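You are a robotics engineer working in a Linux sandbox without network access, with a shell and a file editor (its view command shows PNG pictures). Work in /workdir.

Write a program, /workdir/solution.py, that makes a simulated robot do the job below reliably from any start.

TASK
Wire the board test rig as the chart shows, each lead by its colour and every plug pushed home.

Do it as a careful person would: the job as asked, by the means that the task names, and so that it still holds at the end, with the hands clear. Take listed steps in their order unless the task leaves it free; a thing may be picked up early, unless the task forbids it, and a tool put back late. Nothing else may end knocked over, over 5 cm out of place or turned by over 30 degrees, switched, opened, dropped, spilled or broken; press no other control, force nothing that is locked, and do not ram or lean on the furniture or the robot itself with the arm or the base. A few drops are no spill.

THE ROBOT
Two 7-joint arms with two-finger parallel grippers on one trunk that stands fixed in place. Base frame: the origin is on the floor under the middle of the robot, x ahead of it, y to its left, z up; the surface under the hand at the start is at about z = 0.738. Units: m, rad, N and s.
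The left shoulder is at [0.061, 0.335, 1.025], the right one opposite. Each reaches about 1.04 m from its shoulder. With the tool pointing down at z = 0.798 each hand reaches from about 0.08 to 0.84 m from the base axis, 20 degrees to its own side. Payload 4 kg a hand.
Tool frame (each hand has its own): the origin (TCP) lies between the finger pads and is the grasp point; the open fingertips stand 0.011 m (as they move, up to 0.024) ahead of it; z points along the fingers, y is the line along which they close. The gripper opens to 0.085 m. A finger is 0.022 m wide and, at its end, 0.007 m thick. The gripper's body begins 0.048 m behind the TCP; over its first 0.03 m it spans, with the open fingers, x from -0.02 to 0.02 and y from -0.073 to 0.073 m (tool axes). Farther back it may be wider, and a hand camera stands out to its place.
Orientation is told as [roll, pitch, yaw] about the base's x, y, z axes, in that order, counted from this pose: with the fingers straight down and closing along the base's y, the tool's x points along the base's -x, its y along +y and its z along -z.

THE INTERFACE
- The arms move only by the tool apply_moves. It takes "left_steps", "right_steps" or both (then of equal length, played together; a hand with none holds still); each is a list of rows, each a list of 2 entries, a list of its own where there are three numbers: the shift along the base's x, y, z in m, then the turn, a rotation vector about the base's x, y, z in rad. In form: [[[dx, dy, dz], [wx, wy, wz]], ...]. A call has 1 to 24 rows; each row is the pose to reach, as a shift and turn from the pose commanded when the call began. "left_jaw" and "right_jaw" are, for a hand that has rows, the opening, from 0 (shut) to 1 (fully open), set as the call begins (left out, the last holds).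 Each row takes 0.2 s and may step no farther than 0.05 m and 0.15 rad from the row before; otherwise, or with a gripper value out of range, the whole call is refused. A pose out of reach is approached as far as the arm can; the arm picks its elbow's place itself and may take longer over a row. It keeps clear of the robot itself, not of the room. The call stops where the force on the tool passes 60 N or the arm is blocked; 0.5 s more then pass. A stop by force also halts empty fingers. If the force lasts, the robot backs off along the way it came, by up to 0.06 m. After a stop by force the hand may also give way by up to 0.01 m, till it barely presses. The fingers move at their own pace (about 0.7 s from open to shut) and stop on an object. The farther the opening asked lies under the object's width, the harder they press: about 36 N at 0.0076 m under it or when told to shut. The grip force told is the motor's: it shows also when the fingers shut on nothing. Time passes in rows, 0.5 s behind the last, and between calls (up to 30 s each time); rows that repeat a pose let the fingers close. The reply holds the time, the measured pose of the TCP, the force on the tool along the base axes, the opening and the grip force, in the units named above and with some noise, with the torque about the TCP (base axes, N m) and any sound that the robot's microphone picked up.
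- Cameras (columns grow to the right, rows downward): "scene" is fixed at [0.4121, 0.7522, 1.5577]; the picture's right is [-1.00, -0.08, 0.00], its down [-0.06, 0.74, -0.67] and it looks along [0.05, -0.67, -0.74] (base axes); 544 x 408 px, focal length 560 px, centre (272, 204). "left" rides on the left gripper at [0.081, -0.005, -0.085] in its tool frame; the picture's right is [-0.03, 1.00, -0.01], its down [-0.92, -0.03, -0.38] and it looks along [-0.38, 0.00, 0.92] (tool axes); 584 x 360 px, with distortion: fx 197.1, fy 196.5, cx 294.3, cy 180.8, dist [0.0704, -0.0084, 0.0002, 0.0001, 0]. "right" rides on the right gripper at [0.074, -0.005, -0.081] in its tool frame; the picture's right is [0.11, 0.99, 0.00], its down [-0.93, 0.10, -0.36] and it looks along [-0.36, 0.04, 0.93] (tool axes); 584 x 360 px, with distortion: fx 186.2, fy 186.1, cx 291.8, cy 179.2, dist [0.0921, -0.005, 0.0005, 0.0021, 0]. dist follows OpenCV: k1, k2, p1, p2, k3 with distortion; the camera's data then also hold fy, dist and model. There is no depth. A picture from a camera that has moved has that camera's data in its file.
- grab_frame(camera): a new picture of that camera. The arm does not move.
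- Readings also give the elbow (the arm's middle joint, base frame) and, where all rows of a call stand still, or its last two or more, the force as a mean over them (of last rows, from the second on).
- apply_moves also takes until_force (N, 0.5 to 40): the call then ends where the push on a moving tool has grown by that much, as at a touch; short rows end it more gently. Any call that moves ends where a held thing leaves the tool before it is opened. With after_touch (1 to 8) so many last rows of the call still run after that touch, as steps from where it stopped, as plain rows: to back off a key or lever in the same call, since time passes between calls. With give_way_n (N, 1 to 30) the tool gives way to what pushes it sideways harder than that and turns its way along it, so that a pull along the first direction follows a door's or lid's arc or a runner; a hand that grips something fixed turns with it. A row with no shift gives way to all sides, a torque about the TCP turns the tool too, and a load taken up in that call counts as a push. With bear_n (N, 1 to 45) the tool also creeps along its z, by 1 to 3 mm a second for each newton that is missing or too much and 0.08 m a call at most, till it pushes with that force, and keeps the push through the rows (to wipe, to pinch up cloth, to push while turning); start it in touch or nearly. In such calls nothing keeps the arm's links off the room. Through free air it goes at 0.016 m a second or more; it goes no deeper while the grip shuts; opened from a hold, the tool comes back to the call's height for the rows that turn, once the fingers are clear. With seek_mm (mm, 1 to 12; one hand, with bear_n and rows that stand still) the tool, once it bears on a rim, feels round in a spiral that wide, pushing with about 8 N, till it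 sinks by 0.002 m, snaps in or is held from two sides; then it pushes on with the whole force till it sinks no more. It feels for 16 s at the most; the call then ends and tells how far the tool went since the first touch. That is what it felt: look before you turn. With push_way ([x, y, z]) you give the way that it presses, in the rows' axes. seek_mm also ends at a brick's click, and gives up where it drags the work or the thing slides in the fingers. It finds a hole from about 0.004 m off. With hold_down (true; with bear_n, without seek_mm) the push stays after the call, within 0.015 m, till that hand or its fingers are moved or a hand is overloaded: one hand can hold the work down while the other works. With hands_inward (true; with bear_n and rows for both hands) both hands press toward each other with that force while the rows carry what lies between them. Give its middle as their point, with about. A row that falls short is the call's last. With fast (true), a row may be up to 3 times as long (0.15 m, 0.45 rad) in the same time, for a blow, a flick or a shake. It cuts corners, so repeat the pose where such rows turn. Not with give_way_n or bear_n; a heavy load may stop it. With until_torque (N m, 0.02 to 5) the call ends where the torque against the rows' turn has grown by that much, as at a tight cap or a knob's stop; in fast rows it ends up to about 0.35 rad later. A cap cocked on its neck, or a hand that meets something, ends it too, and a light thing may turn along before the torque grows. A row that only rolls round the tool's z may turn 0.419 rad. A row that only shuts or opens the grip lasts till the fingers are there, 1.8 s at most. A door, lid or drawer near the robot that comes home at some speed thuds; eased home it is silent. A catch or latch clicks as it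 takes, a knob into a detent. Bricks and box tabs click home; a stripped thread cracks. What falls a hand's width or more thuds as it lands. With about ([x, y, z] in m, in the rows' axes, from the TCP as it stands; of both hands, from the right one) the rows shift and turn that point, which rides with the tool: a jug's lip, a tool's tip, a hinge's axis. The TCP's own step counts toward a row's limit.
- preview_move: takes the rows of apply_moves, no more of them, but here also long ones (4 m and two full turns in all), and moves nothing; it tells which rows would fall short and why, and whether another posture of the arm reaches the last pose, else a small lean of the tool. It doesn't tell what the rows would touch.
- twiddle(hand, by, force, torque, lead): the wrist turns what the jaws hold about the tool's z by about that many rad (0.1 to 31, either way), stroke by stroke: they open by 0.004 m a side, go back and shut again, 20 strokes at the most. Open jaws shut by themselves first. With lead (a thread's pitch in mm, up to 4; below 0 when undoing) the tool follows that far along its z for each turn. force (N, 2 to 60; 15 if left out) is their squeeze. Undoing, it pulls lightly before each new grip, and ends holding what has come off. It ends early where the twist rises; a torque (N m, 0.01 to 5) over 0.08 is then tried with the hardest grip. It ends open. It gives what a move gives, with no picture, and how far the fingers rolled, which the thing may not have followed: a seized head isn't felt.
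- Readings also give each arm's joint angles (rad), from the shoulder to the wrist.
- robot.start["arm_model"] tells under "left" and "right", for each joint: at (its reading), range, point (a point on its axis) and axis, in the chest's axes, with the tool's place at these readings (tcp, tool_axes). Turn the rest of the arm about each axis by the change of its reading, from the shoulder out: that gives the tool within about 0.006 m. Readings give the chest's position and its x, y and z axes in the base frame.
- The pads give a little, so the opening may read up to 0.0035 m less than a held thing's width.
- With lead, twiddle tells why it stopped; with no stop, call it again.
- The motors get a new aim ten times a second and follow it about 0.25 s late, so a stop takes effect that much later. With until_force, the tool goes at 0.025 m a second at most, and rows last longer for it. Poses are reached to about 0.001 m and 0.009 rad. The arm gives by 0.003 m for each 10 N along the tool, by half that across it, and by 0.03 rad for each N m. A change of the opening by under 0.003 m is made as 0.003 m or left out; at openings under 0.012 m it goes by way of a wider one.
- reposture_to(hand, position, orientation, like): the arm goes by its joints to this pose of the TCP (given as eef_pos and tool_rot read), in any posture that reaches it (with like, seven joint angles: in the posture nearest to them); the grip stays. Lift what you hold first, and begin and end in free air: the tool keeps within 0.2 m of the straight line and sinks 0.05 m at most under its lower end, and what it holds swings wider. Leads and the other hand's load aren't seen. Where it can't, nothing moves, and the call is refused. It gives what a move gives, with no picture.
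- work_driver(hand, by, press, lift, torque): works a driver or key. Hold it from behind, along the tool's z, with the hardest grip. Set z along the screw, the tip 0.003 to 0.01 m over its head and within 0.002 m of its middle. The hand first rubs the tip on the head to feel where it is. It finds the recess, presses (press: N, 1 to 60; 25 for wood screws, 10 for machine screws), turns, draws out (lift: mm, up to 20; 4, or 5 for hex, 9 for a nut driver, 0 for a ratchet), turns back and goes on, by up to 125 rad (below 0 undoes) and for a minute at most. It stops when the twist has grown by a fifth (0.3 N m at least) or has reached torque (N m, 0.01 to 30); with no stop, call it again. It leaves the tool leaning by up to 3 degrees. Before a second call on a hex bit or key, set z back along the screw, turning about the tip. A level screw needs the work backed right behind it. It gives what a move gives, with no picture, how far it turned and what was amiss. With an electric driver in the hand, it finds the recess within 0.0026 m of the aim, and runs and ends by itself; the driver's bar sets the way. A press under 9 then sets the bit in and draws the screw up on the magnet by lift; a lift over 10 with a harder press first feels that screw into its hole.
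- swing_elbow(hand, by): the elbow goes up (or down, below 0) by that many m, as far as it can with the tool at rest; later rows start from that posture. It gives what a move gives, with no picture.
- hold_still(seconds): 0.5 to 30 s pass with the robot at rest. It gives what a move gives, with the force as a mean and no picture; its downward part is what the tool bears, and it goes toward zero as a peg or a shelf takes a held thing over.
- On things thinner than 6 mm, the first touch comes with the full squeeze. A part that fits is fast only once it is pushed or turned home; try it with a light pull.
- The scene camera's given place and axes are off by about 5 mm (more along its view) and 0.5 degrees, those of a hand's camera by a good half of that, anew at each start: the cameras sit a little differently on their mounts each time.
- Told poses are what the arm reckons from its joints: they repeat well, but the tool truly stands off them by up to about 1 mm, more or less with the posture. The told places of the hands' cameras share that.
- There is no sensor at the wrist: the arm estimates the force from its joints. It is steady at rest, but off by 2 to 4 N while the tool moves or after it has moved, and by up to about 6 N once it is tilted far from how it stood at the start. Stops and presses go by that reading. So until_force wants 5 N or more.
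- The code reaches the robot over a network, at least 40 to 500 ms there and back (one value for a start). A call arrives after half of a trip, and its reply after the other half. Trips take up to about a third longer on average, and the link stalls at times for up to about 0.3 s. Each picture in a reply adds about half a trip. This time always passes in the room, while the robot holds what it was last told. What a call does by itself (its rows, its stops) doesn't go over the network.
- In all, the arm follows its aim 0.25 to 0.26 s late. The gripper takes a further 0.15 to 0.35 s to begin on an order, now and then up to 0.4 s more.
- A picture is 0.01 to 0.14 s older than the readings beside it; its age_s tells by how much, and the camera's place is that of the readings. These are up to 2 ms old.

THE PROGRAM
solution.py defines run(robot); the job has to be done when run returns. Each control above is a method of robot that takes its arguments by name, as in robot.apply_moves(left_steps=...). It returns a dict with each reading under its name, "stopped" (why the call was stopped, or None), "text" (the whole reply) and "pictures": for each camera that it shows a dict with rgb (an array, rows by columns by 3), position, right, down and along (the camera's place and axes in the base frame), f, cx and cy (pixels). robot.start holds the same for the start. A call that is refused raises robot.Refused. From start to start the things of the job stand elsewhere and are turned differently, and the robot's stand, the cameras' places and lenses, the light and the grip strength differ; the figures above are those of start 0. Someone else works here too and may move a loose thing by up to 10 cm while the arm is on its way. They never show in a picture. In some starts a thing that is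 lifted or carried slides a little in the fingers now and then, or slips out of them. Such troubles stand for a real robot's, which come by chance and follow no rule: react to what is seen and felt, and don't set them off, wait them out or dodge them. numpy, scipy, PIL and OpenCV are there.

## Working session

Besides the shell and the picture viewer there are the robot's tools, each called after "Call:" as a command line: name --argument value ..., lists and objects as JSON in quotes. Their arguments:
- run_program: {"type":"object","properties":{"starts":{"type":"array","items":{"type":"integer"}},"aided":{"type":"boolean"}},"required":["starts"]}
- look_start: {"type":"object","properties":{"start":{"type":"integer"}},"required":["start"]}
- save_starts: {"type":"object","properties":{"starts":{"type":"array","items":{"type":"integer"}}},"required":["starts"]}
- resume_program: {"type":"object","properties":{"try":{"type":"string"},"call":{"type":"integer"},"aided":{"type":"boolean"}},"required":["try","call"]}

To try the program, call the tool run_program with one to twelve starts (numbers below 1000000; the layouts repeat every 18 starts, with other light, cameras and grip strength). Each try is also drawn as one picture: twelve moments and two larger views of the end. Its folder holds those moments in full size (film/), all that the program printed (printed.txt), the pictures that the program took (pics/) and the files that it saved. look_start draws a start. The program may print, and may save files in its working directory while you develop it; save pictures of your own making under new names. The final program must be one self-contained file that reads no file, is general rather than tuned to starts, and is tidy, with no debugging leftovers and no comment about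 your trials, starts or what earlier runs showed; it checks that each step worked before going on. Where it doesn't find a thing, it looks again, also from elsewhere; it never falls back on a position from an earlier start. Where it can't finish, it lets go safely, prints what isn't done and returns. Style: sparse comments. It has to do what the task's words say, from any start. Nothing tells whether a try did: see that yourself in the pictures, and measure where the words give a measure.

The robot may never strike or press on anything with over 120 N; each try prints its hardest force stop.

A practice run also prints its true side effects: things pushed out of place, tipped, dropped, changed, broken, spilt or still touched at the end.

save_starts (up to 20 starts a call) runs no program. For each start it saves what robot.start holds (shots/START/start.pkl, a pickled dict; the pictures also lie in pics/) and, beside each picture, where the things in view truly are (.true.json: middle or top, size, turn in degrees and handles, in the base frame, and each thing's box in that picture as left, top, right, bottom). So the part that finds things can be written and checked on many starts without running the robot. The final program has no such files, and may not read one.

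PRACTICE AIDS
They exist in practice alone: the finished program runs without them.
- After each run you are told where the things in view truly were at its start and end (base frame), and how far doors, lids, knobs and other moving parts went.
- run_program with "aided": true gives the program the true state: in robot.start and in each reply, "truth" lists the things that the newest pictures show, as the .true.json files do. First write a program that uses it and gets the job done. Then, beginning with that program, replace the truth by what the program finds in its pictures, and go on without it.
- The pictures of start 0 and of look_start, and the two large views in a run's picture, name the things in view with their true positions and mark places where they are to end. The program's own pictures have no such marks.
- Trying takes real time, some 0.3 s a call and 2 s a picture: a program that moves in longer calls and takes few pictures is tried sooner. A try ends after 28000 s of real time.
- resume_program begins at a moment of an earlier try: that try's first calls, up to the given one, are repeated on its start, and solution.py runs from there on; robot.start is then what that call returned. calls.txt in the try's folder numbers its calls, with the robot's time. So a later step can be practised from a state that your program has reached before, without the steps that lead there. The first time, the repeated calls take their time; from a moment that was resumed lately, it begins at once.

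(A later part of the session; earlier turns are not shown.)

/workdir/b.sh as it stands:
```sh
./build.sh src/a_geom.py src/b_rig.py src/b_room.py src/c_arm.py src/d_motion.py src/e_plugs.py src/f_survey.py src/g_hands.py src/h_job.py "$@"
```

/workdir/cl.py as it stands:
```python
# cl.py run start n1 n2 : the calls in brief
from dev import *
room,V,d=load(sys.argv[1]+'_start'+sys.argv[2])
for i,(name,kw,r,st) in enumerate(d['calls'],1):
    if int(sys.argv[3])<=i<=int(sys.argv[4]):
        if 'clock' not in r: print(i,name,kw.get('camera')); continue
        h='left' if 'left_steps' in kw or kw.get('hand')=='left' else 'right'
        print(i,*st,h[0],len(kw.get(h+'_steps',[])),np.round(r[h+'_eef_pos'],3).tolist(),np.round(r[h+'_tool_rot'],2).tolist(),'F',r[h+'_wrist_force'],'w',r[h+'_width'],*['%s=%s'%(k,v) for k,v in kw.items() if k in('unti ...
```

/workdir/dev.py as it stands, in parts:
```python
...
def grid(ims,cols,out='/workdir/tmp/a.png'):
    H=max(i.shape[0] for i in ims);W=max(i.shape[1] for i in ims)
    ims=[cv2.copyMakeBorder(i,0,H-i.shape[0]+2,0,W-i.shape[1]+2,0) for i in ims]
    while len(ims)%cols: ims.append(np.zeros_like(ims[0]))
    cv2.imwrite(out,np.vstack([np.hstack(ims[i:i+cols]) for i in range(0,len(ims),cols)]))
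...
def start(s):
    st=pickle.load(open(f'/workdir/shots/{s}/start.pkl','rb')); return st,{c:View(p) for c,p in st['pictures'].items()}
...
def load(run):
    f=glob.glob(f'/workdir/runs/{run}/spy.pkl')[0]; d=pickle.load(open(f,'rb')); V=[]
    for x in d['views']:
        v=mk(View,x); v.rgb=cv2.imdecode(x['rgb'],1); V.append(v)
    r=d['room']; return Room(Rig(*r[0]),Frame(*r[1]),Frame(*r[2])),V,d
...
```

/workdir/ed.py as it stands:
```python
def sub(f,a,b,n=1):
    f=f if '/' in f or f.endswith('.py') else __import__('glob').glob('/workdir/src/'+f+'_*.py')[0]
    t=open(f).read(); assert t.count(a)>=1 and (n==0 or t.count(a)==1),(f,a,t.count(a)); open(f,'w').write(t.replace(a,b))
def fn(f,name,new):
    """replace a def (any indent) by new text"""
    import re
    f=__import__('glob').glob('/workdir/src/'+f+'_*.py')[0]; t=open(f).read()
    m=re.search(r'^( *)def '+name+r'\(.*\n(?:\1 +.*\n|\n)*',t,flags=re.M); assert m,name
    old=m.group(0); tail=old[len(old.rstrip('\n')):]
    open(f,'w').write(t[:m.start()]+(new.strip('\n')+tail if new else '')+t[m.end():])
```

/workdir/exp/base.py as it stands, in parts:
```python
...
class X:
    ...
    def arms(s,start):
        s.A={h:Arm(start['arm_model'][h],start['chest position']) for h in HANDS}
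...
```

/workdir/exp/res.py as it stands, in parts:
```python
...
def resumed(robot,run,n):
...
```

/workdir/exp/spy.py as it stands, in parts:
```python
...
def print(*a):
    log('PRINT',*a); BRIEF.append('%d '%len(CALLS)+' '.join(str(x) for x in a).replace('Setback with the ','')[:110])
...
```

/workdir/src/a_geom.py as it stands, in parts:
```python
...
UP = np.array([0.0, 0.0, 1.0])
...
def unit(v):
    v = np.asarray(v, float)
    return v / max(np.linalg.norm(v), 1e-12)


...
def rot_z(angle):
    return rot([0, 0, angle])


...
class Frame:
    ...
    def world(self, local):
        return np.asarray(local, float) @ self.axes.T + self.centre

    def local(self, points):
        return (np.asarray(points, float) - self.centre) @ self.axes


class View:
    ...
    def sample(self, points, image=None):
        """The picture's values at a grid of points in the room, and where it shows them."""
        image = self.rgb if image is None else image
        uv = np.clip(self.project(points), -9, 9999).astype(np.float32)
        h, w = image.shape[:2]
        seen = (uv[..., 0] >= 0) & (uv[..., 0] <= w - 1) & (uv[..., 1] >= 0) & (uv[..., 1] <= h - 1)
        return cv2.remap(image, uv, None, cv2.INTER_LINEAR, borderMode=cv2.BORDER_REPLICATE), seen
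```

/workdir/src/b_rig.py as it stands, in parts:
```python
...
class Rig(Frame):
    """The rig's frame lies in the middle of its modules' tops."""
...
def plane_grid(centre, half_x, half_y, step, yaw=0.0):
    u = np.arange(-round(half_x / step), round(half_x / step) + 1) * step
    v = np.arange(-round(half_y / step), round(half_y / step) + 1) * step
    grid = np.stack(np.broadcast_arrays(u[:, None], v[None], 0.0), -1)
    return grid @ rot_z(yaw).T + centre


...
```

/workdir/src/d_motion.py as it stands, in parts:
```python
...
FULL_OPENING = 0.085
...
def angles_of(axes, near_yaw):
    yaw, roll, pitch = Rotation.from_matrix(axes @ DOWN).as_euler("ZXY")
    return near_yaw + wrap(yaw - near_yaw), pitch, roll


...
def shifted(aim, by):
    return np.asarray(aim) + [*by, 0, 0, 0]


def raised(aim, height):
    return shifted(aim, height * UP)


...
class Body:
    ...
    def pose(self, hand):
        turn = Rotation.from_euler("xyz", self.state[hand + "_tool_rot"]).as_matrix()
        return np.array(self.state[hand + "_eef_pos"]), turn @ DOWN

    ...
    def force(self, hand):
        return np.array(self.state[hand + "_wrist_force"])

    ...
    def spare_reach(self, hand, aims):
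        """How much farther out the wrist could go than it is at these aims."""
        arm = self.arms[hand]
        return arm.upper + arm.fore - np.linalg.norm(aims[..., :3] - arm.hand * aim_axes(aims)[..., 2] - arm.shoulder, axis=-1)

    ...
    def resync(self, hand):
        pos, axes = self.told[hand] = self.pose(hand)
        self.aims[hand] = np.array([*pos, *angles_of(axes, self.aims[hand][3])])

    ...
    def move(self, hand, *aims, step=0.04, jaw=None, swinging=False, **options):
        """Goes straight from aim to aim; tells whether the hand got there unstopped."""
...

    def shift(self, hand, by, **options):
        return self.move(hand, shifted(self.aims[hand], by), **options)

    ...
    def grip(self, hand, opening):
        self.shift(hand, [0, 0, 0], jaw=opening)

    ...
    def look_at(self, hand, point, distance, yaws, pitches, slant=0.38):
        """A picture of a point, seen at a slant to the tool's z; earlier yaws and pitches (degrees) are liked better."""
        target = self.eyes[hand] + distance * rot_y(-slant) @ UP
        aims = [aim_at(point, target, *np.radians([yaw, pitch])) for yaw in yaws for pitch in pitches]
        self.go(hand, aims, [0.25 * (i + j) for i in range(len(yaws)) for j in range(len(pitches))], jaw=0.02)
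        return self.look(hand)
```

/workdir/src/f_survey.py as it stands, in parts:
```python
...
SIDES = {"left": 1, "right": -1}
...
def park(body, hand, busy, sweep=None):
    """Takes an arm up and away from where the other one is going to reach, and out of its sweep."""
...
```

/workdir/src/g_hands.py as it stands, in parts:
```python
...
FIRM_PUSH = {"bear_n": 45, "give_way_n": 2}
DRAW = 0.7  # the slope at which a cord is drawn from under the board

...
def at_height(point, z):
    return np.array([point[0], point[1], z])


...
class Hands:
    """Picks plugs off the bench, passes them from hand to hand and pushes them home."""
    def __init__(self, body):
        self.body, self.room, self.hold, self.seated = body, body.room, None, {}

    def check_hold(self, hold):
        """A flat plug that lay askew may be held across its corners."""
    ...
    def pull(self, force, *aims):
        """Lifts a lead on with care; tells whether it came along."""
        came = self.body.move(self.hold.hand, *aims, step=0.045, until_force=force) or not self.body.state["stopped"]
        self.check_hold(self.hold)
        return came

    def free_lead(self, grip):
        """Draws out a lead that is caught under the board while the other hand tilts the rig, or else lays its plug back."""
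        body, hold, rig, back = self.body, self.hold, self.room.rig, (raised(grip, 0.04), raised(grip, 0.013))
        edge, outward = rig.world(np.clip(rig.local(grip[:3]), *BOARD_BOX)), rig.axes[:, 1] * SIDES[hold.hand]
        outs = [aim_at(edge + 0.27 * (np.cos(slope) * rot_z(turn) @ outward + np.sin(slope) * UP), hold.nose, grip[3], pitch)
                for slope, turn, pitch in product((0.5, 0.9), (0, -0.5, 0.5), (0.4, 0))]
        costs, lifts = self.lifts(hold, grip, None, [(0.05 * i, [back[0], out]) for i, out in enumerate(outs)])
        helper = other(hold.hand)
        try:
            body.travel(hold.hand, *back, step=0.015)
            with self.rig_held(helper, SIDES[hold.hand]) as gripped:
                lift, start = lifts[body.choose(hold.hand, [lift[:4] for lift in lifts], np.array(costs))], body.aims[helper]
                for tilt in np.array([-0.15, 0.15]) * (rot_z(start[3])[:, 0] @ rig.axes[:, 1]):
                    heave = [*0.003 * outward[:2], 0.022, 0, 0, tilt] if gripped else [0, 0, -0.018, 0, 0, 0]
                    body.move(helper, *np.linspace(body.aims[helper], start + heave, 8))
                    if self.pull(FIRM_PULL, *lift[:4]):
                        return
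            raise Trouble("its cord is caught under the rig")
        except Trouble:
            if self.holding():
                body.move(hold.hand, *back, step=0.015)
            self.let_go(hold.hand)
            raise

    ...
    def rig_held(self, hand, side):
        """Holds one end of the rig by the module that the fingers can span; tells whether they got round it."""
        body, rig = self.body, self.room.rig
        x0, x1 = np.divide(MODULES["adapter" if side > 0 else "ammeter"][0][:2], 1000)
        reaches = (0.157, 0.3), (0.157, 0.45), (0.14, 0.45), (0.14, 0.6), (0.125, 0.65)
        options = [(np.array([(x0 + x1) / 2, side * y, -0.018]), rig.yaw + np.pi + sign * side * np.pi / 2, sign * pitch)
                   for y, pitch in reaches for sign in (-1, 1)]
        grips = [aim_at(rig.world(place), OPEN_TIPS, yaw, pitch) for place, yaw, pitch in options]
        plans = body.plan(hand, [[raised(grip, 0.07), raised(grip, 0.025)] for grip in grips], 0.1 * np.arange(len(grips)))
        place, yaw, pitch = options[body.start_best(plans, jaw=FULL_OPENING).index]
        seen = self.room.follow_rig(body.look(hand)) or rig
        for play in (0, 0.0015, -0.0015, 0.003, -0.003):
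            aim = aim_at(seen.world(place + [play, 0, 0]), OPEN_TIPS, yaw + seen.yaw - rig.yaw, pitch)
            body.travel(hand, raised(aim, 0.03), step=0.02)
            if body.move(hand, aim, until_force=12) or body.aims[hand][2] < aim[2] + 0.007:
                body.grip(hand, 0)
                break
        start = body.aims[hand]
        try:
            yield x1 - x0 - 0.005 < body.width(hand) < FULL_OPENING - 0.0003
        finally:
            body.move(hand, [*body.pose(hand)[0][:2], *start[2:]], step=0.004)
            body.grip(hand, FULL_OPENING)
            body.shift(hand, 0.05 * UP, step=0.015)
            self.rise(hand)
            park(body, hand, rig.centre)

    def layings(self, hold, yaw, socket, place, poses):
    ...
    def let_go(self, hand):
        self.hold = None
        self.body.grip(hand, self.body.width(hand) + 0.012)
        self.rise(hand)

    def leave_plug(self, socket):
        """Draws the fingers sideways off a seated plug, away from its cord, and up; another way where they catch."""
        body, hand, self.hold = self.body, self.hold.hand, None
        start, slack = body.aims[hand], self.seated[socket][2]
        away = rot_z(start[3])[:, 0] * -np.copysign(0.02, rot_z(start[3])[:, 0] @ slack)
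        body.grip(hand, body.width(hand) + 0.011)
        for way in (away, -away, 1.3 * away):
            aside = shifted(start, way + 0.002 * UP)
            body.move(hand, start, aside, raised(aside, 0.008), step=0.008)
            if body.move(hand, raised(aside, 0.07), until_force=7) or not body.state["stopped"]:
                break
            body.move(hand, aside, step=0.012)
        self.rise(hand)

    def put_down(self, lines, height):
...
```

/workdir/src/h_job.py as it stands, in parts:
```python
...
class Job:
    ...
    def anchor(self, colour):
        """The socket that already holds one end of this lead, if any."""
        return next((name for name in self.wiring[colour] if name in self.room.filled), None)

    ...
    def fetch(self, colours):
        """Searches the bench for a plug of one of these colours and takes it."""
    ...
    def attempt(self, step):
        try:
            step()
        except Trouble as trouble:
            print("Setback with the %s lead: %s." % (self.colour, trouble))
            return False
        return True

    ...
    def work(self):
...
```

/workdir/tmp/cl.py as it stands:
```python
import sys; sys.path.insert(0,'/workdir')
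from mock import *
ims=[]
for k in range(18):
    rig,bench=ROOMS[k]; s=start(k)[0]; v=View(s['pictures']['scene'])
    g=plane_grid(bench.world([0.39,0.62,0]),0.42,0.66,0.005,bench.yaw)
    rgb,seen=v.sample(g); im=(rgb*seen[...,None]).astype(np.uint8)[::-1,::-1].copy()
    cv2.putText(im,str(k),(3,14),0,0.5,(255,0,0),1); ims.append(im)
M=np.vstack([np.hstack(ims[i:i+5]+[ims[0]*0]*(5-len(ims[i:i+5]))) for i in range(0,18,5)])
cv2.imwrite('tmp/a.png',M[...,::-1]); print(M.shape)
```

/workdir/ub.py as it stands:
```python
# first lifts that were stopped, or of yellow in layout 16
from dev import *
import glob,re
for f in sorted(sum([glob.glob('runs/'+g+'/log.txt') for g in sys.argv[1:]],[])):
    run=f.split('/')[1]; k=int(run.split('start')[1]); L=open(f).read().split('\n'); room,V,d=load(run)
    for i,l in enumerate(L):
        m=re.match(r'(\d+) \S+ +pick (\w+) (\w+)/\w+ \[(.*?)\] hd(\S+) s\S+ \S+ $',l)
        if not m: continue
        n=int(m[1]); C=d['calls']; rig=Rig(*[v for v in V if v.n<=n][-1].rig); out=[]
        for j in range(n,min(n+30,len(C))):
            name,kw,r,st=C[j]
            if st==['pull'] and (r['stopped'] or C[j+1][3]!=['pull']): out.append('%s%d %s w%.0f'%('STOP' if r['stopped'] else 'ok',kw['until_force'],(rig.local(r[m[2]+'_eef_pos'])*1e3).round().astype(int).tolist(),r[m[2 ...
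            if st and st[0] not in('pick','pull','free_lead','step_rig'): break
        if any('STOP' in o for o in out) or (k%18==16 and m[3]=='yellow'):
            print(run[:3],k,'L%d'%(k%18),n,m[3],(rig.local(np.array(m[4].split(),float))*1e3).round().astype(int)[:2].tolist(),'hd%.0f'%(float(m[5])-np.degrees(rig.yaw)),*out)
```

```bash
cd /workdir; grep -n "def step_rig" -A32 old/src_w9/g_hands.py | cut -d- -f2- | cut -c1-170; grep -n "step_rig" -B6 -A3 old/src_w9/g_hands.py old/src_w9/h_job.py | grep -v "def step" | head -24 | cut -c1-170; python3 cl.py 037 70 290 298; python3 cl.py 037 70 466 474; ls exp; cat exp/res.py exp/only.py
```

```text
180:    def step_rig(self, hand, by):
        """Lifts this hand's end of the rig over whatever lies beneath, and sets it down a little aside."""
        with self.rig_held(hand, SIDES[hand]) as gripped:
            start = self.body.aims[hand]
            if gripped:
                self.body.move(hand, raised(start, 0.024), shifted(start, by + 0.024 * UP), shifted(start, by - 0.008 * UP), step=0.003)

    @contextmanager
    def rig_held(self, hand, side):
        """Holds one end of the rig by the module that the fingers can span; tells whether they got round it."""
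        body, rig = self.body, self.room.rig
        x0, x1 = np.divide(MODULES["adapter" if side > 0 else "ammeter"][0][:2], 1000)
        reaches = [(0.155, 0)] * (side == SIDES[hand]) + [(0.157, 0.3), (0.157, 0.45), (0.14, 0.45), (0.14, 0.6), (0.125, 0.65)]
        options = [(np.array([(x0 + x1) / 2, side * y, -0.018]), rig.yaw + np.pi + sign * side * np.pi / 2, sign * pitch)
                   for y, pitch in reaches for sign in (-1, 1)]
        grips = [aim_at(rig.world(place), OPEN_TIPS, yaw, pitch) for place, yaw, pitch in options]
        plans = body.plan(hand, [[raised(grip, 0.07), raised(grip, 0.025)] for grip in grips], 0.1 * np.arange(len(grips)))
        place, yaw, pitch = options[body.start_best(plans, jaw=FULL_OPENING).index]
        seen = self.room.follow_rig(body.look(hand)) or rig
        try:
            for play in (0, 0.0015, -0.0015, 0.003, -0.003):
                aim = aim_at(seen.world(place + [play, 0, 0]), OPEN_TIPS, yaw + seen.yaw - rig.yaw, pitch)
                body.travel(hand, raised(aim, 0.03), step=0.02)
                if body.move(hand, aim, until_force=12) or body.aims[hand][2] < aim[2] + 0.007:
                    body.grip(hand, 0)
                    break
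            yield x1 - x0 - 0.005 < body.width(hand) < FULL_OPENING - 0.0003
        finally:
            body.relax(hand)
            body.grip(hand, FULL_OPENING)
            body.shift(hand, 0.05 * UP, step=0.015)
            self.rise(hand)
            park(body, hand, rig.centre)
old/src_w9/g_hands.py-171-        finally:
old/src_w9/g_hands.py-172-            if not came:
old/src_w9/g_hands.py-173-                if self.holding():
old/src_w9/g_hands.py-174-                    body.move(hold.hand, *back, step=0.015)
old/src_w9/g_hands.py-175-                self.let_go(hold.hand)
old/src_w9/g_hands.py-176-        if not came:
old/src_w9/g_hands.py:177:            self.step_rig(hold.hand, -np.copysign(0.04, local[0]) * rig.axes[:, 0])
old/src_w9/g_hands.py-178-            raise Trouble("its cord ran round a foot of the rig")
old/src_w9/g_hands.py-179-
old/src_w9/g_hands.py-181-        """Lifts this hand's end of the rig over whatever lies beneath, and sets it down a little aside."""
old/src_w9/g_hands.py-182-        with self.rig_held(hand, SIDES[hand]) as gripped:
old/src_w9/g_hands.py-183-            start = self.body.aims[hand]
290 grab_frame left
291 step_rig l 3 [0.583, 0.234, 0.82] [0.0, 0.0, -1.19] F [0.0, 0.7, 1.0] w 0.0851  
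292 step_rig l 1 [0.583, 0.234, 0.79] [0.0, 0.0, -1.19] F [-0.4, 0.4, 1.6] w 0.0851 until_force=12  
293 step_rig l 1 [0.583, 0.235, 0.79] [-0.0, 0.0, -1.19] F [-0.5, -0.4, 1.6] w 0.0842  
294 step_rig l 17 [0.599, 0.236, 0.802] [-0.01, 0.0, -1.23] F [-3.6, -7.2, -23.9] w 0.0842  
295 step_rig l 17 [0.613, 0.242, 0.792] [-0.01, 0.0, -1.25] F [-21.9, -5.5, 13.8] w 0.0848  
296 step_rig l 3 [0.612, 0.242, 0.793] [-0.0, 0.0, -1.24] F [-3.1, 2.9, -0.3] w 0.0848  
297 step_rig l 1 [0.612, 0.242, 0.793] [-0.0, 0.0, -1.21] F [-5.3, 0.7, -1.2] w 0.0855  
298 step_rig l 4 [0.613, 0.242, 0.84] [-0.0, 0.0, -1.18] F [0.1, -1.2, 1.7] w 0.0851  
466 step_rig l 1 [0.6, 0.245, 0.79] [0.0, -0.0, -1.24] F [0.5, 1.2, 2.0] w 0.0848 until_force=12  
467 step_rig l 1 [0.6, 0.245, 0.79] [0.0, -0.0, -1.24] F [2.5, 1.9, 1.4] w 0.0842  
468 step_rig l 17 [0.579, 0.244, 0.812] [-0.0, 0.01, -1.18] F [5.5, 4.1, -22.0] w 0.0842  
469 step_rig l 17 [0.565, 0.247, 0.792] [0.01, 0.0, -1.16] F [0.7, 15.8, -0.3] w 0.0845  
470 step_rig l 4 [0.565, 0.247, 0.793] [0.0, -0.0, -1.16] F [1.2, -2.0, -13.7] w 0.0845  
471 step_rig l 1 [0.566, 0.246, 0.792] [0.0, -0.01, -1.22] F [-0.7, -2.7, 0.3] w 0.0855  
472 step_rig l 4 [0.563, 0.241, 0.827] [-0.01, -0.0, -1.2] F [3.7, -9.5, -26.5] w 0.0855  
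473 step_rig l 5 [0.563, 0.245, 0.93] [-0.0, 0.0, -1.2] F [2.9, -5.3, -28.1] w 0.0855  
474 step_rig l 9 [0.501, 0.483, 1.033] [0.0, -0.01, -1.24] F [0.4, 0.0, 1.6] w 0.0851  thud
base.py
dbg.py
drop.py
drop2.py
e1.py
e2.py
e3.py
e4.py
e5.py
e6.py
e7.py
e8.py
e9.py
ho.py
only.py
res.py
spy.py
# resume harness: rebuilds Body/Room from a spy.pkl
import pickle
def resumed(robot,run,n):
    d=pickle.load(open(f'/workdir/runs/{run}/spy.pkl','rb')); k=int(run.split('start')[1])
    st=pickle.load(open(f'/workdir/shots/{k%18}/start.pkl','rb')); b=Body(robot,st); b.state=robot.start; b.mounts=d['mounts']; V=[]
    for x in d['views']:
        v=object.__new__(View); v.__dict__.update(x); v.rgb=cv2.imdecode(x['rgb'],1); V.append(v)
    for h in HANDS:
        b.aims[h][3]=GIVING_YAW[h]; b.resync(h); v=[v for v in V if v.camera==h][-1]; b.eyes[h]=(v.pos-v.tool[0])@v.tool[1]
    rig=Rig(*[v for v in V if v.tag!='survey' and v.rig][0].rig)
    cl=[corrected(v,d['mounts'][v.camera]) for v in V if v.tag=='survey' and v.camera!='scene'][:-1]
    cl=[v for v in cl if len(find_rings(v,rig,0.004))>=4 and v.width<0.03]
    last=[v for v in V if v.n>=n][0]
    room=b.room=Room(Rig(*last.rig),Frame(*d['room'][1]),Frame(*d['room'][2])); room.filled=dict(last.filled); b.heard='snap'*len(room.filled)
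    room.pale,room.rig_top=pale_tint(cl,rig),RigTop(cl,rig)
    return b
TIME_LIMIT=520
_ol=Job.open_leads
Job.open_leads=lambda s:[c for c in _ol(s) if c in('yellow','grey')]
```

```bash
cd /workdir && sed -n '378,384p' runs/047_start117/calls.txt | cut -c1-100; sed -n '297,300p' runs/047_start124/calls.txt | cut -c1-100; cat > exp/e10.py <<'EOF'
def show(b,h,t): print(t,np.round(b.pose(h)[0],3).tolist(),b.force(h),(b.state['stopped'] or '')[:22],b.state.get('heard') or '')
def run(robot):
    b=resumed(robot,'047_start117',381); H=Hands(b); h='left'; show(b,h,'start')
    b.move(h,raised(b.aims[h],0.07),until_force=7); show(b,h,'up')
    ims=[]
    for yaws in ([270,250,290],[220,200,240]):
        try:
            v=b.look_at('right',b.pose(h)[0],0.19,yaws,[50,40,60],0.05); ims.append(v.rgb[::-1,::-1,::-1][40:320,152:432])
        except Trouble as e: print(e)
    cv2.imwrite('my.png',cv2.resize(np.hstack(ims),None,fx=2.4,fy=2.4,interpolation=cv2.INTER_CUBIC))
EOF
bash b.sh exp/res.py exp/e10.py
```

```text
378 989.0 s apply_moves
379 990.8 s apply_moves
380 994.0 s apply_moves
381 995.3 s apply_moves
382 995.4 s grab_frame
383 998.8 s apply_moves
384 998.9 s grab_frame
297 852.6 s apply_moves
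298 852.8 s grab_frame
299 853.2 s grab_frame
300 854.6 s apply_moves
```

Call:
resume_program --try "047_start117" --call 381

```text
start 117: the program ran to its end; ended at 1014 s after 8 calls; force stops 0; side effects: none; picture: runs/048_start117/film.png
truly, at the start (base frame, m): grey test lead middle [0.679, 0.065, 0.738]; grey barrel plug middle [0.632, 0.163, 0.74], turned 28.0 degrees; grey barrel plug middle [0.695, 0.17, 0.74], turned 177.0 degrees; red test lead middle [0.449, 0.2, 0.738]; red banana plug middle [0.48, 0.273, 0.74], turned 157.0 degrees; red banana plug middle [0.444, 0.312, 0.74], turned -31.0 degrees; yellow test lead middle [0.531, 0.217, 0.738]; yellow banana plug middle [0.552, 0.336, 0.74], turned -40.0 degrees; yellow banana plug middle [0.595, 0.288, 0.74], turned -45.0 degrees; black test lead middle [0.381, -0.313, 0.739]; black banana plug middle [0.49, -0.32, 0.74], turned -103.0 degrees; black banana plug middle [0.481, -0.359, 0.74], turned 114.0 degrees; blue test lead middle [0.283, -0.336, 0.739]; blue banana plug middle [0.384, -0.367, 0.74], turned 110.0 degrees; blue banana plug middle [0.334, -0.453, 0.74], turned 40.0 degrees; green test lead middle [0.376, -0.362, 0.739]
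truly, at the end (base frame, m): grey test lead middle [0.679, 0.065, 0.738]; grey barrel plug middle [0.636, 0.167, 0.74], turned 22.0 degrees; grey barrel plug middle [0.695, 0.17, 0.74], turned 177.0 degrees; red test lead middle [0.541, -0.167, 0.803]; red banana plug middle [0.484, -0.179, 0.791], turned -20.0 degrees; red banana plug middle [0.543, -0.097, 0.791], turned 96.0 degrees; yellow test lead middle [0.459, -0.139, 0.795]; yellow banana plug middle [0.452, -0.086, 0.79], turned -117.0 degrees; yellow banana plug middle [0.46, -0.213, 0.791], turned 170.0 degrees; black test lead middle [0.51, -0.09, 0.841]; black banana plug middle [0.517, -0.133, 0.791], turned 59.0 degrees; black banana plug middle [0.477, -0.051, 0.791], turned -123.0 degrees; blue test lead middle [0.421, -0.117, 0.831]; blue banana plug middle [0.36, -0.143, 0.791], turned 6.0 degrees; blue banana plug middle [0.418, -0.062, 0.79], turned 6.0 degrees; green test lead middle [0.458, -0.066, 0.843]
start [0.494, -0.051, 0.932] [-0.5  0.1 -3.2]  
up [0.495, -0.051, 1.003] [ 0.2 -0.5 -0.5]
```

```bash
cd /workdir; ls runs/048_start117; cat runs/048_start117/printed.txt
```

```text
calls.txt
film
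film.png
my.png
pics
printed.txt
solution.py
start [0.494, -0.051, 0.932] [-0.5  0.1 -3.2]  
up [0.495, -0.051, 1.003] [ 0.2 -0.5 -0.5]  
```

View /workdir/runs/048_start117/my.png

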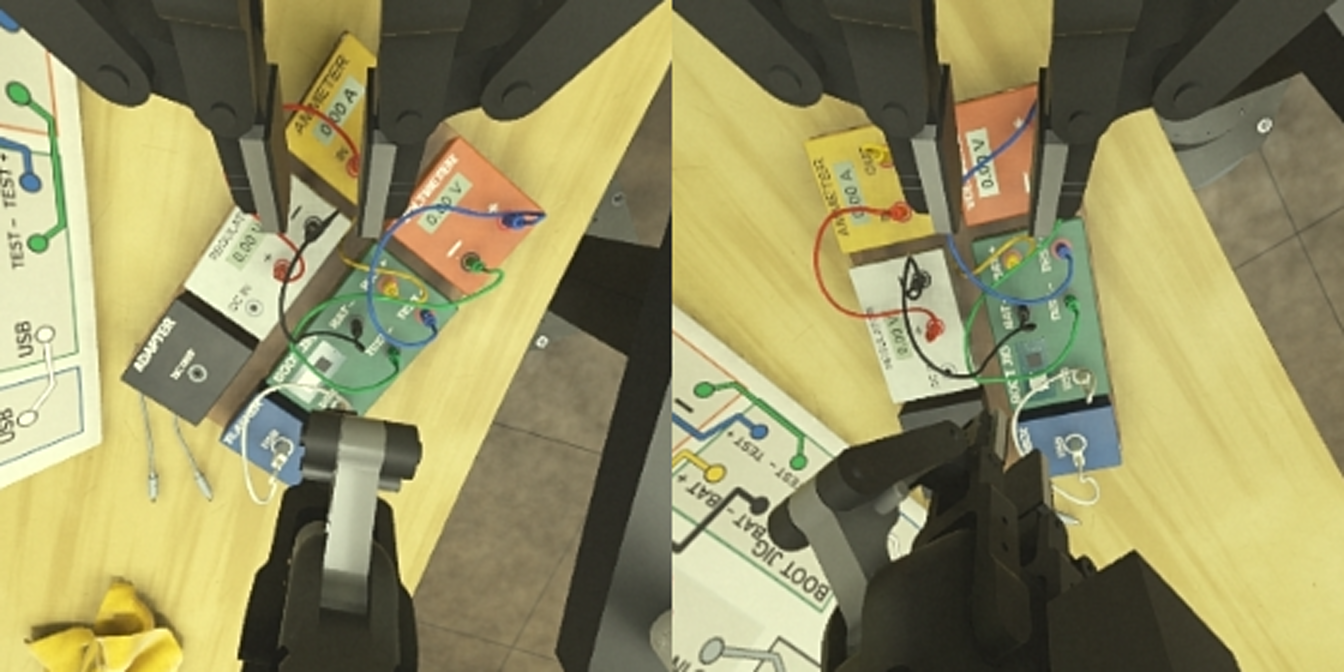

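```bash
cd /workdir && cat > tmp/e.py <<'EOF'
from ed import *
sub('g','DRAW = 0.7  #','LOOP_HEIGHT = 0.21  # no cord that is plugged in at both ends reaches a hand this high over the rig\nDRAW = 0.7  #')
sub('g','''        self.body, self.room, self.hold, self.seated = body, body.room, None, {}
''','''        self.body, self.room, self.hold, self.seated = body, body.room, None, {}
        self.catches, self.stride = 0, 0.0
''')
sub('d','''    def shift(self, hand, by, **options):''','''    def feel(self, hand, force, *aims):
        """Moves slowly; tells whether nothing held the hand back with this force."""
        return self.move(hand, *aims, step=0.045, until_force=force) or not self.state["stopped"]

    def shift(self, hand, by, **options):''')
sub('g','''came = self.body.move(self.hold.hand, *aims, step=0.045, until_force=force) or not self.body.state["stopped"]''','came = self.body.feel(self.hold.hand, force, *aims)')
sub('g','''            self.let_go(hold.hand)
            raise

''','''            self.let_go(hold.hand)
            self.catches += 1
            if self.catches % 2 == 0:
                self.step_rig(hold.hand, rig.local(edge)[0])
            raise

    def step_rig(self, hand, corner):
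        """Lifts the rig's end over a cord that runs round a foot and sets it down a little aside; the next time, back again."""
        body, side = self.body, SIDES[hand]
        self.stride = -self.stride or -np.copysign(0.05, corner)
        by = self.room.rig.axes @ [self.stride, -0.012 * side, 0]
        with self.rig_held(hand, side) as gripped:
            if gripped:
                up = raised(body.aims[hand], 0.026)
                over = up + [*by, -side * self.stride / 0.4, 0, 0]
                body.move(hand, *[up] * 8, over, raised(over, -0.026), step=0.003)

''')
sub('g','''        reaches = (0.157, 0.3), (0.157, 0.45), (0.14, 0.45), (0.14, 0.6), (0.125, 0.65)
''','''        reaches = [(0.157, 0)] * (side == SIDES[hand]) + [(0.157, 0.3), (0.157, 0.45), (0.14, 0.45), (0.14, 0.6), (0.125, 0.65)]
''')
sub('g','''            body.move(hand, [*body.pose(hand)[0][:2], *start[2:]], step=0.004)
            body.grip(hand, FULL_OPENING)
            body.shift(hand, 0.05 * UP, step=0.015)
            self.rise(hand)
            park(body, hand, rig.centre)
''','''            self.leave_rig(hand, start)

    def leave_rig(self, hand, grip):
        """Sets the rig down and lets go; fingers that bind on the module give way to it."""
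        body = self.body
        for _ in range(4):
            body.resync(hand)
            low = np.where([1, 1, 0, 1, 0, 0], body.aims[hand], grip)
            body.move(hand, low, step=0.004)
            body.move(hand, *[low] * 5, jaw=FULL_OPENING, give_way_n=5)
            body.resync(hand)
            if body.feel(hand, 10, raised(body.aims[hand], 0.03)):
                break
        self.shed_cords(hand)
        park(body, hand, self.room.rig.centre)
''')
fn('g','rise','''
    def overhead(self, hand, height):
        """The aim straight up at this height over the rig, and back where the arm would be too short."""
        body = self.body
        aim = raised(body.aims[hand], max(self.room.rig.top + height - body.aims[hand][2], 0))
        back = unit(at_height(body.arms[hand].shoulder - aim[:3], 0))
        return shifted(aim, 1.2 * max(0.025 - body.spare_reach(hand, aim), 0) * back)

    def rise(self, hand):
        self.body.move(hand, self.overhead(hand, 0.15), step=0.025)
        self.body.resync(hand)

    def shed_cords(self, hand):
        """Rises out of the loops on the rig; steps aside where one hangs on a finger."""
        body = self.body
        for force, aside in ((7, 0.04), (9, -0.08), (12, 0.08), (15, -0.04)):
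            if body.feel(hand, force, self.overhead(hand, LOOP_HEIGHT)):
                break
            body.shift(hand, aside * rot_z(body.aims[hand][3])[:, 1] - 0.015 * UP, step=0.015)
        body.resync(hand)
''')
sub('g','''            if body.move(hand, raised(aside, 0.07), until_force=7) or not body.state["stopped"]:
                break
            body.move(hand, aside, step=0.012)
        self.rise(hand)
''','''            if body.feel(hand, 7, raised(aside, 0.07)):
                break
            body.move(hand, aside, step=0.012)
        self.shed_cords(hand)
''')
EOF
PYTHONPATH=$PYTHONPATH:.:src python3 tmp/e.py
```

```text
(no output)
```

```bash
cd /workdir && cat > tmp/e.py <<'EOF'
from ed import *
fn('g','leave_rig','''
    def leave_rig(self, hand, grip):
        """Sets the rig down and lets go; comes down again if the fingers bind on the module."""
        body = self.body
        for _ in range(4):
            pos, axes = body.pose(hand)
            low = np.array([*pos[:2], grip[2], angles_of(axes, grip[3])[0], *grip[4:]])
            body.move(hand, low, step=0.004)
            body.grip(hand, FULL_OPENING)
            if body.feel(hand, 10, raised(low, 0.035)):
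                break
        self.shed_cords(hand)
        park(body, hand, self.room.rig.centre)
''')
EOF
PYTHONPATH=$PYTHONPATH:.:src python3 tmp/e.py; cat > exp/e11.py <<'EOF'
WIRING={'grey':['DC OUT','DC IN'],'red':['REGULATOR +','AMMETER IN'],'black':['REGULATOR -','BAT -'],'yellow':['AMMETER OUT','BAT +'],'green':['TEST -','VOLTMETER -'],'blue':['TEST +','VOLTMETER +'],'white':['FLASHER USB','JIG USB']}
TIME_LIMIT=1250
_ol=Job.open_leads
Job.open_leads=lambda s:[c for c in _ol(s) if c in('yellow',) and not s.anchor(c)]
def _run(robot):
    b=resumed(robot,'047_start124',307); j=Job(b,WIRING); j.colour='yellow'; CTX['Body']=b
    j.hands.catches=1; park(b,'right',b.room.rig.world([0,0.2,0]))
    j.hands.step_rig('left',-0.07)
    j.attempt(j.check_rig); j.work()
EOF
bash b.sh exp/spy.py exp/res.py exp/e11.py; sed -n '305,308p' runs/047_start124/calls.txt
```

```text
305 864.4 s apply_moves
306 864.6 s grab_frame
307 869.0 s apply_moves
308 869.2 s grab_frame
```

Call:
resume_program --try "047_start124" --call 306

```text
start 124: the program ran to its end; ended at 1252 s after 124 calls; force stops 0; side effects: rig yellow lead a is still touched; picture: runs/049_start124/film.png
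truly, at the start (base frame, m): grey test lead middle [0.62, 0.265, 0.749]; grey barrel plug middle [0.596, 0.37, 0.751], turned 5.0 degrees; grey barrel plug middle [0.635, 0.37, 0.751], turned -178.0 degrees; red test lead middle [0.374, 0.283, 0.749]; red banana plug middle [0.337, 0.386, 0.751], turned 11.0 degrees; red banana plug middle [0.377, 0.394, 0.751], turned -169.0 degrees; yellow test lead middle [0.461, 0.17, 0.748]; yellow banana plug middle [0.393, 0.257, 0.751], turned 25.0 degrees; yellow banana plug middle [0.429, 0.276, 0.751], turned -147.0 degrees; black test lead middle [0.548, -0.229, 0.749]; black banana plug middle [0.645, -0.177, 0.751], turned -76.0 degrees; black banana plug middle [0.654, -0.216, 0.751], turned 105.0 degrees; blue test lead middle [0.673, -0.344, 0.75]; blue banana plug middle [0.77, -0.285, 0.751], turned 140.0 degrees; blue banana plug middle [0.74, -0.281, 0.751], turned 133.0 degrees; green test lead middle [0.495, -0.375, 0.749]
truly, at the end (base frame, m): grey test lead middle [0.616, 0.266, 0.749]; grey barrel plug middle [0.595, 0.37, 0.751], turned -1.0 degrees; grey barrel plug middle [0.635, 0.372, 0.751], turned -179.0 degrees; red test lead middle [0.615, 0.02, 0.83]; red banana plug middle [0.655, -0.014, 0.801], turned -34.0 degrees; red banana plug middle [0.613, 0.077, 0.802], turned -3.0 degrees; yellow test lead middle [0.531, 0.036, 1.097]; yellow banana plug middle [0.57, 0.065, 1.199], turned 116.0 degrees; yellow banana plug middle [0.53, 0.051, 0.935], turned 25.0 degrees; black test lead middle [0.547, -0.227, 0.749]; black banana plug middle [0.645, -0.177, 0.751], turned -76.0 degrees; black banana plug middle [0.654, -0.216, 0.751], turned 107.0 degrees; blue test lead middle [0.525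, -0.073, 0.82]; blue banana plug middle [0.561, -0.103, 0.801], turned 126.0 degrees; blue banana plug middle [0.52, -0.013, 0.801], turned -52.0 degrees; green test lead middle [0.54, -0.023, 0.813]
SystemError: time 
3 setbacks, 1252 s sim, 927 s real
```

```bash
cd /workdir && grep "PRINT\|MOVED\| pick " runs/049_start124/log.txt | cut -c1-110; python3 cl.py 049 124 1 124 | grep -v "grab_frame\|look_around\|close_view\| pick \|clear_\|check_rig" | cut -c1-125
```

```text
14 909s   rig [24.   3.5] -7.5 MOVED {'DC OUT': 0.95, 'DC IN': 0.95, 'REGULATOR +': 0.17, 'REGULATOR -': 0.93,
22 934s   pick left yellow/banana10 [0.4122 0.2866 0.7514] hd-154 s0.89 0.0236 
46 1016s   rig [-5.3  1.1] 2.0 MOVED 
58 1048s PRINT Setback with the yellow lead: the left hand doesn't hold it as it should.
64 1058s   rig [-23.9 -12.4] 7.5 MOVED {'DC OUT': 0.92, 'DC IN': 0.94, 'REGULATOR +': 0.14, 'REGULATOR -': 0.9
71 1075s   pick left yellow/banana10 [0.329  0.3584 0.7514] hd145 s0.95 0.0236 
97 1167s PRINT Setback with the yellow lead: the right hand doesn't hold it as it should.
111 1196s   rig [-5.1  2.2] 1.0 MOVED {'DC OUT': 0.94, 'DC IN': 0.95, 'REGULATOR +': 0.1, 'REGULATOR -': 0.95,
117 1211s   pick left yellow/banana10 [0.4918 0.3766 0.7514] hd145 s0.94 0.0236 
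1 step_rig l 17 [0.579, 0.239, 0.862] [0.0, -0.0, -1.19] F [-0.1, 1.1, 0.8] w 0.0851  
3 step_rig l 3 [0.58, 0.237, 0.821] [0.0, -0.0, -1.19] F [0.4, 1.1, 0.4] w 0.0851  
4 step_rig l 1 [0.58, 0.237, 0.791] [-0.0, -0.0, -1.19] F [0.3, 1.9, 1.3] w 0.0851 until_force=12  
5 step_rig l 1 [0.58, 0.238, 0.792] [0.0, -0.0, -1.19] F [1.4, 2.6, 1.8] w 0.084  
6 step_rig l 22 [0.593, 0.236, 0.812] [-0.01, -0.0, -1.23] F [-2.7, -5.6, -23.5] w 0.084  
7 step_rig l 21 [0.626, 0.24, 0.795] [-0.01, -0.0, -1.32] F [-3.5, -4.7, -9.6] w 0.084  
8 step_rig l 2 [0.626, 0.241, 0.796] [-0.01, 0.0, -1.32] F [0.6, -0.1, -8.5] w 0.084  
9 step_rig l 1 [0.626, 0.241, 0.797] [-0.01, 0.0, -1.32] F [0.1, 1.3, 0.2] w 0.0851  
10 step_rig l 1 [0.627, 0.24, 0.826] [0.0, -0.0, -1.32] F [0.8, 1.9, -0.2] w 0.0851 until_force=10  
11 step_rig l 5 [0.627, 0.241, 1.008] [0.0, -0.0, -1.32] F [0.6, 1.7, -0.8] w 0.0851 until_force=7  
12 step_rig l 8 [0.621, 0.479, 1.016] [0.0, 0.0, -1.32] F [0.6, 1.2, 0.6] w 0.0851  
26 pull l 18 [0.439, 0.315, 1.001] [-0.0, -0.19, 2.51] F [1.1, -0.6, -2.9] w 0.0095 until_force=7  
27 pull l 17 [0.452, 0.325, 1.052] [0.01, -0.25, -3.13] F [0.7, -1.1, -5.6] w 0.0095 until_force=7 stopped in row 6 (left han
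28 free_lead l 23 [0.4, 0.282, 0.79] [-0.01, -0.02, 0.45] F [3.3, 3.5, 14.9] w 0.0095  
29 free_lead r 15 [0.665, 0.022, 0.95] [0.01, 0.39, -2.78] F [-0.1, -0.8, -0.5] w 0.0851  
30 free_lead r 14 [0.634, 0.203, 0.859] [0.0, 0.65, -1.32] F [-1.9, -0.7, -0.3] w 0.0851  
32 free_lead r 3 [0.635, 0.204, 0.818] [0.0, 0.65, -1.32] F [-3.2, -0.8, 0.3] w 0.0851  
33 free_lead r 1 [0.635, 0.203, 0.788] [0.0, 0.65, -1.32] F [-2.6, -0.6, 0.3] w 0.0851 until_force=12  
34 free_lead r 1 [0.636, 0.204, 0.788] [0.0, 0.65, -1.32] F [-1.8, -3.4, 3.8] w 0.084  
35 free_lead r 8 [0.63, 0.205, 0.794] [0.08, 0.65, -1.27] F [6.4, 6.2, -10.6] w 0.0844  
36 pull l 19 [0.429, 0.405, 1.015] [0.0, 0.01, 2.15] F [2.7, -6.7, -9.7] w 0.0095 until_force=16  
37 pull l 18 [0.439, 0.397, 1.052] [-0.01, 0.0, 2.66] F [0.2, 1.3, -0.3] w 0.0 until_force=16 stopped in row 4 (left hand):  
38 free_lead r 1 [0.625, 0.205, 0.791] [0.04, 0.65, -1.27] F [-2.5, -1.8, -0.2] w 0.0844  
39 free_lead r 1 [0.625, 0.206, 0.789] [0.02, 0.65, -1.3] F [-1.8, -1.0, -0.1] w 0.0851  
40 free_lead r 1 [0.624, 0.206, 0.824] [0.02, 0.65, -1.3] F [-2.3, 0.0, -0.8] w 0.0851 until_force=10  
41 free_lead r 5 [0.591, 0.174, 1.007] [0.02, 0.65, -1.3] F [-1.9, -0.8, -1.5] w 0.0851 until_force=7  
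42 free_lead r 15 [0.5, -0.32, 1.016] [0.0, 0.0, -1.31] F [1.0, -0.8, -0.7] w 0.0851  
43 free_lead l 1 [0.439, 0.397, 1.052] [-0.01, 0.0, 2.66] F [0.5, 0.4, 0.2] w 0.0122  
44 free_lead l 1 [0.439, 0.397, 1.052] [-0.01, 0.0, 2.66] F [0.3, 0.5, 0.2] w 0.0122  
45 step_rig l 10 [0.624, 0.241, 0.86] [0.0, -0.0, 1.83] F [-0.1, 1.4, 1.4] w 0.0851  
47 step_rig l 3 [0.613, 0.244, 0.82] [0.0, -0.0, 1.86] F [0.3, 0.9, 1.5] w 0.0851  
48 step_rig l 1 [0.613, 0.243, 0.79] [0.0, -0.0, 1.86] F [0.2, 1.4, 1.9] w 0.0851 until_force=12  
49 step_rig l 1 [0.614, 0.244, 0.791] [0.0, -0.0, 1.86] F [2.2, 2.2, 1.8] w 0.084  
50 step_rig l 22 [0.599, 0.243, 0.814] [0.01, -0.0, 1.9] F [2.2, 11.0, -19.6] w 0.084  
51 step_rig l 21 [0.568, 0.23, 0.8] [0.0, -0.01, 1.99] F [-3.4, 17.8, -0.9] w 0.084  
52 step_rig l 3 [0.569, 0.23, 0.799] [0.0, 0.0, 1.99] F [-6.5, 4.4, 4.1] w 0.084  
53 step_rig l 1 [0.569, 0.23, 0.8] [-0.0, 0.0, 1.99] F [0.0, 0.9, 0.7] w 0.0851  
54 step_rig l 1 [0.568, 0.23, 0.826] [-0.0, 0.0, 1.98] F [-0.8, 1.3, -0.7] w 0.0851 until_force=10  
55 step_rig l 5 [0.568, 0.229, 1.007] [-0.0, 0.0, 1.98] F [-0.1, 0.5, -1.1] w 0.0851 until_force=7  
56 step_rig l 9 [0.5, 0.48, 1.016] [0.0, 0.0, 1.99] F [0.6, 0.2, -0.3] w 0.0851  
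75 pull l 22 [0.317, 0.447, 0.984] [-0.0, 0.7, -0.89] F [0.5, 0.0, 0.1] w 0.0099 until_force=7 stopped in row 12 (left hand):
76 free_lead l 15 [0.317, 0.368, 0.784] [-0.0, 0.0, -0.61] F [1.2, 0.5, 0.6] w 0.0099  
77 free_lead r 14 [0.576, 0.21, 0.86] [-0.0, -0.45, 1.99] F [-0.1, -1.2, -0.5] w 0.0851  
79 free_lead r 2 [0.576, 0.21, 0.819] [-0.0, -0.45, 1.99] F [-1.7, -0.7, 0.3] w 0.0851  
80 free_lead r 1 [0.577, 0.21, 0.79] [-0.0, -0.45, 1.99] F [1.5, 2.8, 1.1] w 0.0851 until_force=12  
81 free_lead r 1 [0.577, 0.21, 0.789] [0.0, -0.45, 1.99] F [4.4, 3.9, -0.7] w 0.084  
82 free_lead r 8 [0.565, 0.21, 0.792] [-0.06, -0.45, 2.04] F [3.9, 6.1, -9.8] w 0.0847  
83 pull l 15 [0.532, 0.353, 1.187] [-0.0, 0.0, -1.56] F [0.4, 0.5, -0.1] w 0.0099 until_force=16  
84 free_lead r 6 [0.572, 0.21, 0.795] [-0.03, -0.45, 2.01] F [-3.7, -5.3, 1.2] w 0.084  
85 free_lead r 1 [0.572, 0.21, 0.795] [-0.0, -0.45, 2.0] F [-1.9, 0.8, 0.0] w 0.0851  
86 free_lead r 1 [0.57, 0.21, 0.824] [-0.0, -0.45, 2.0] F [-1.1, -0.7, -0.4] w 0.0851 until_force=10  
87 free_lead r 5 [0.536, 0.173, 1.006] [-0.0, -0.45, 2.0] F [-1.2, -0.9, -1.4] w 0.0851 until_force=7  
88 free_lead r 15 [0.62, -0.321, 1.017] [0.0, 0.0, 1.56] F [0.6, -0.4, -0.1] w 0.0851  
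90 hand_over l 11 [0.577, 0.084, 1.197] [1.32, -0.95, -2.84] F [1.3, 1.3, -0.3] w 0.0099  
91 hand_over r 18 [0.592, -0.009, 1.298] [-0.17, 0.6, 3.14] F [0.0, 0.3, -1.1] w 0.0445  
92 hand_over r 9 [0.56, 0.055, 1.229] [-0.17, 0.61, 3.13] F [1.1, -4.1, 6.6] w 0.0448  
94 hand_over r 1 [0.562, 0.047, 1.23] [-0.16, 0.61, 3.13] F [0.1, -14.6, 5.9] w 0.0008  
95 hand_over r 1 [0.56, 0.054, 1.229] [-0.17, 0.6, 3.14] F [1.9, -3.6, 5.6] w 0.0448  
96 hand_over r 8 [0.591, -0.009, 1.298] [-0.17, 0.6, 3.14] F [-0.5, 1.0, -0.1] w 0.0445  
98 put_down l 1 [0.576, 0.084, 1.197] [1.32, -0.95, -2.84] F [0.9, 0.6, -1.3] w 0.0099  
99 put_down l 17 [0.514, 0.431, 1.167] [0.0, 0.0, -1.57] F [0.1, 1.2, -0.1] w 0.0099  
100 put_down l 16 [0.395, 0.324, 0.778] [0.01, 0.0, -1.57] F [-0.6, 5.8, 9.3] w 0.0099  
101 put_down l 1 [0.395, 0.324, 0.778] [0.01, 0.0, -1.57] F [0.5, 3.0, 1.9] w 0.0217  
102 put_down l 7 [0.394, 0.322, 0.947] [0.01, 0.0, -1.58] F [-0.2, 1.0, -0.4] w 0.0217  
121 pull l 24 [0.526, 0.354, 1.186] [-0.0, -0.0, -1.57] F [0.2, 2.0, 0.0] w 0.0095 until_force=7  
122 hand_over l 11 [0.571, 0.085, 1.198] [1.32, -0.95, -2.84] F [1.3, 0.4, -1.3] w 0.0095  
123 hand_over r 16 [0.586, -0.006, 1.297] [-0.17, 0.6, 3.14] F [0.7, -0.5, -0.6] w 0.0445  
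124 hand_over r 9 [0.553, 0.06, 1.225] [-0.17, 0.6, -3.14] F [0.6, 0.7, -0.7] w 0.0445  
```

```bash
cd /workdir && cat > tmp/z.py <<'EOF'
from dev import *
room,V,d=load(sys.argv[1])
ims=[]
for n in map(int,sys.argv[2].split(',')):
    v=[v for v in V if v.n<=n and v.camera!='scene'][-1]; rig=Rig(*[u for u in V if u.n>v.n][0].rig)
    g=plane_grid(rig.world([-0.04,0.2,-0.046]),0.14,0.14,0.0008,rig.yaw); im=np.ascontiguousarray(v.sample(g)[0][::-1,::-1,::-1])
    cv2.putText(im,'%d %s'%(v.n,v.tag),(3,14),0,0.45,(255,0,255)); ims.append(im)
grid(ims,4)
EOF
PYTHONPATH=$PYTHONPATH:.:src python3 tmp/z.py 049_start124 2,14,21,31,46,64,70,78
```

```text
(no output)
```

View /workdir/tmp/a.png

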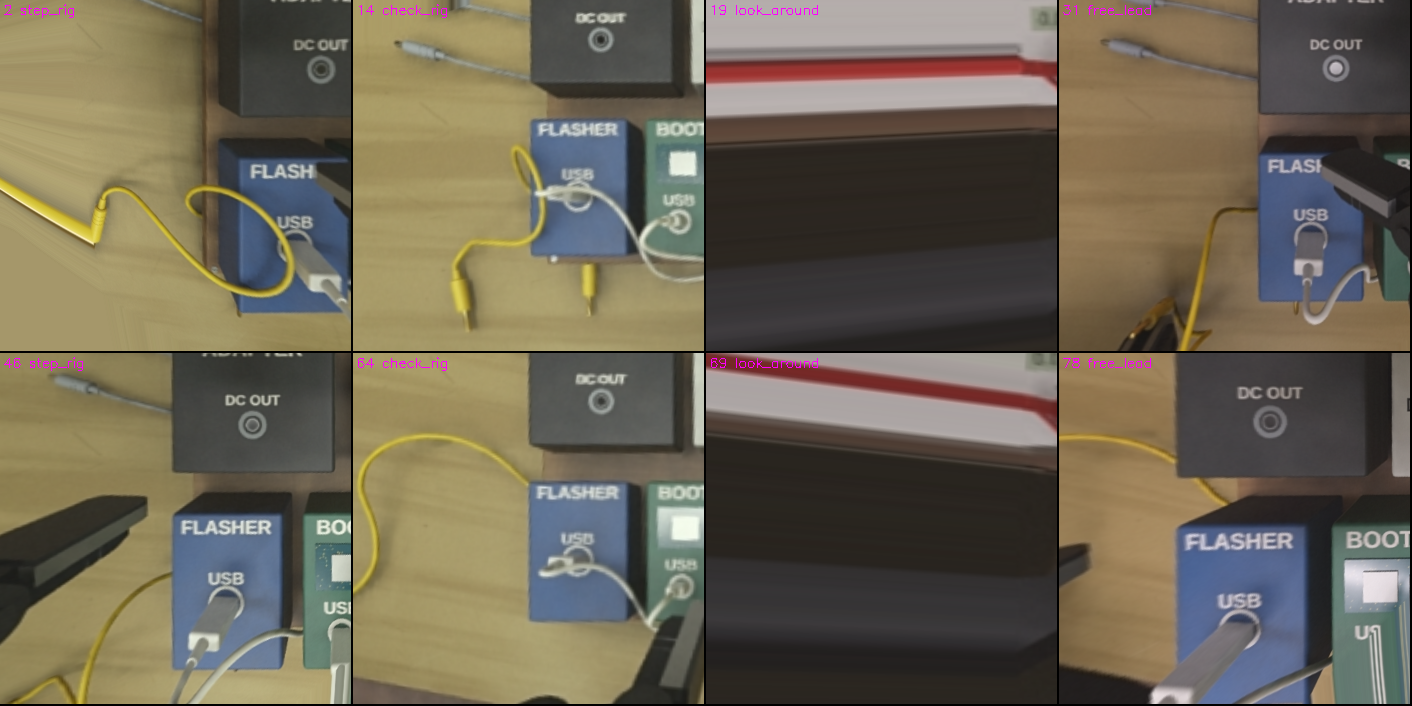

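```bash
cd /workdir && cat > tmp/e.py <<'EOF'
from ed import *
sub('g','''                for tilt in np.array([-0.15, 0.15]) * (rot_z(start[3])[:, 0] @ rig.axes[:, 1]):
                    heave = [*0.003 * outward[:2], 0.022, 0, 0, tilt] if gripped else [0, 0, -0.018, 0, 0, 0]
''','''                for tilt in np.array(TILTS) * (rot_z(start[3])[:, 0] @ rig.axes[:, 1]):
                    lifted = min(body.pose(helper)[0][2] - start[2], 0.014)
                    heave = [*0.003 * outward[:2], 0.022 + lifted, 0, 0, tilt] if gripped else [0, 0, -0.018, 0, 0, 0]
''')
sub('g','DRAW = 0.7  #','TILTS = (0, 0, 0)\nDRAW = 0.7  #')
sub('exp/e11.py','''    j.hands.catches=1; park(b,'right',b.room.rig.world([0,0.2,0]))
    j.hands.step_rig('left',-0.07)
    j.attempt(j.check_rig); j.work()''','''    j.attempt(lambda:j.fetch(['yellow']))''')
EOF
PYTHONPATH=$PYTHONPATH:.:src python3 tmp/e.py; bash b.sh exp/spy.py exp/res.py exp/e11.py
```

```text
(no output)
```

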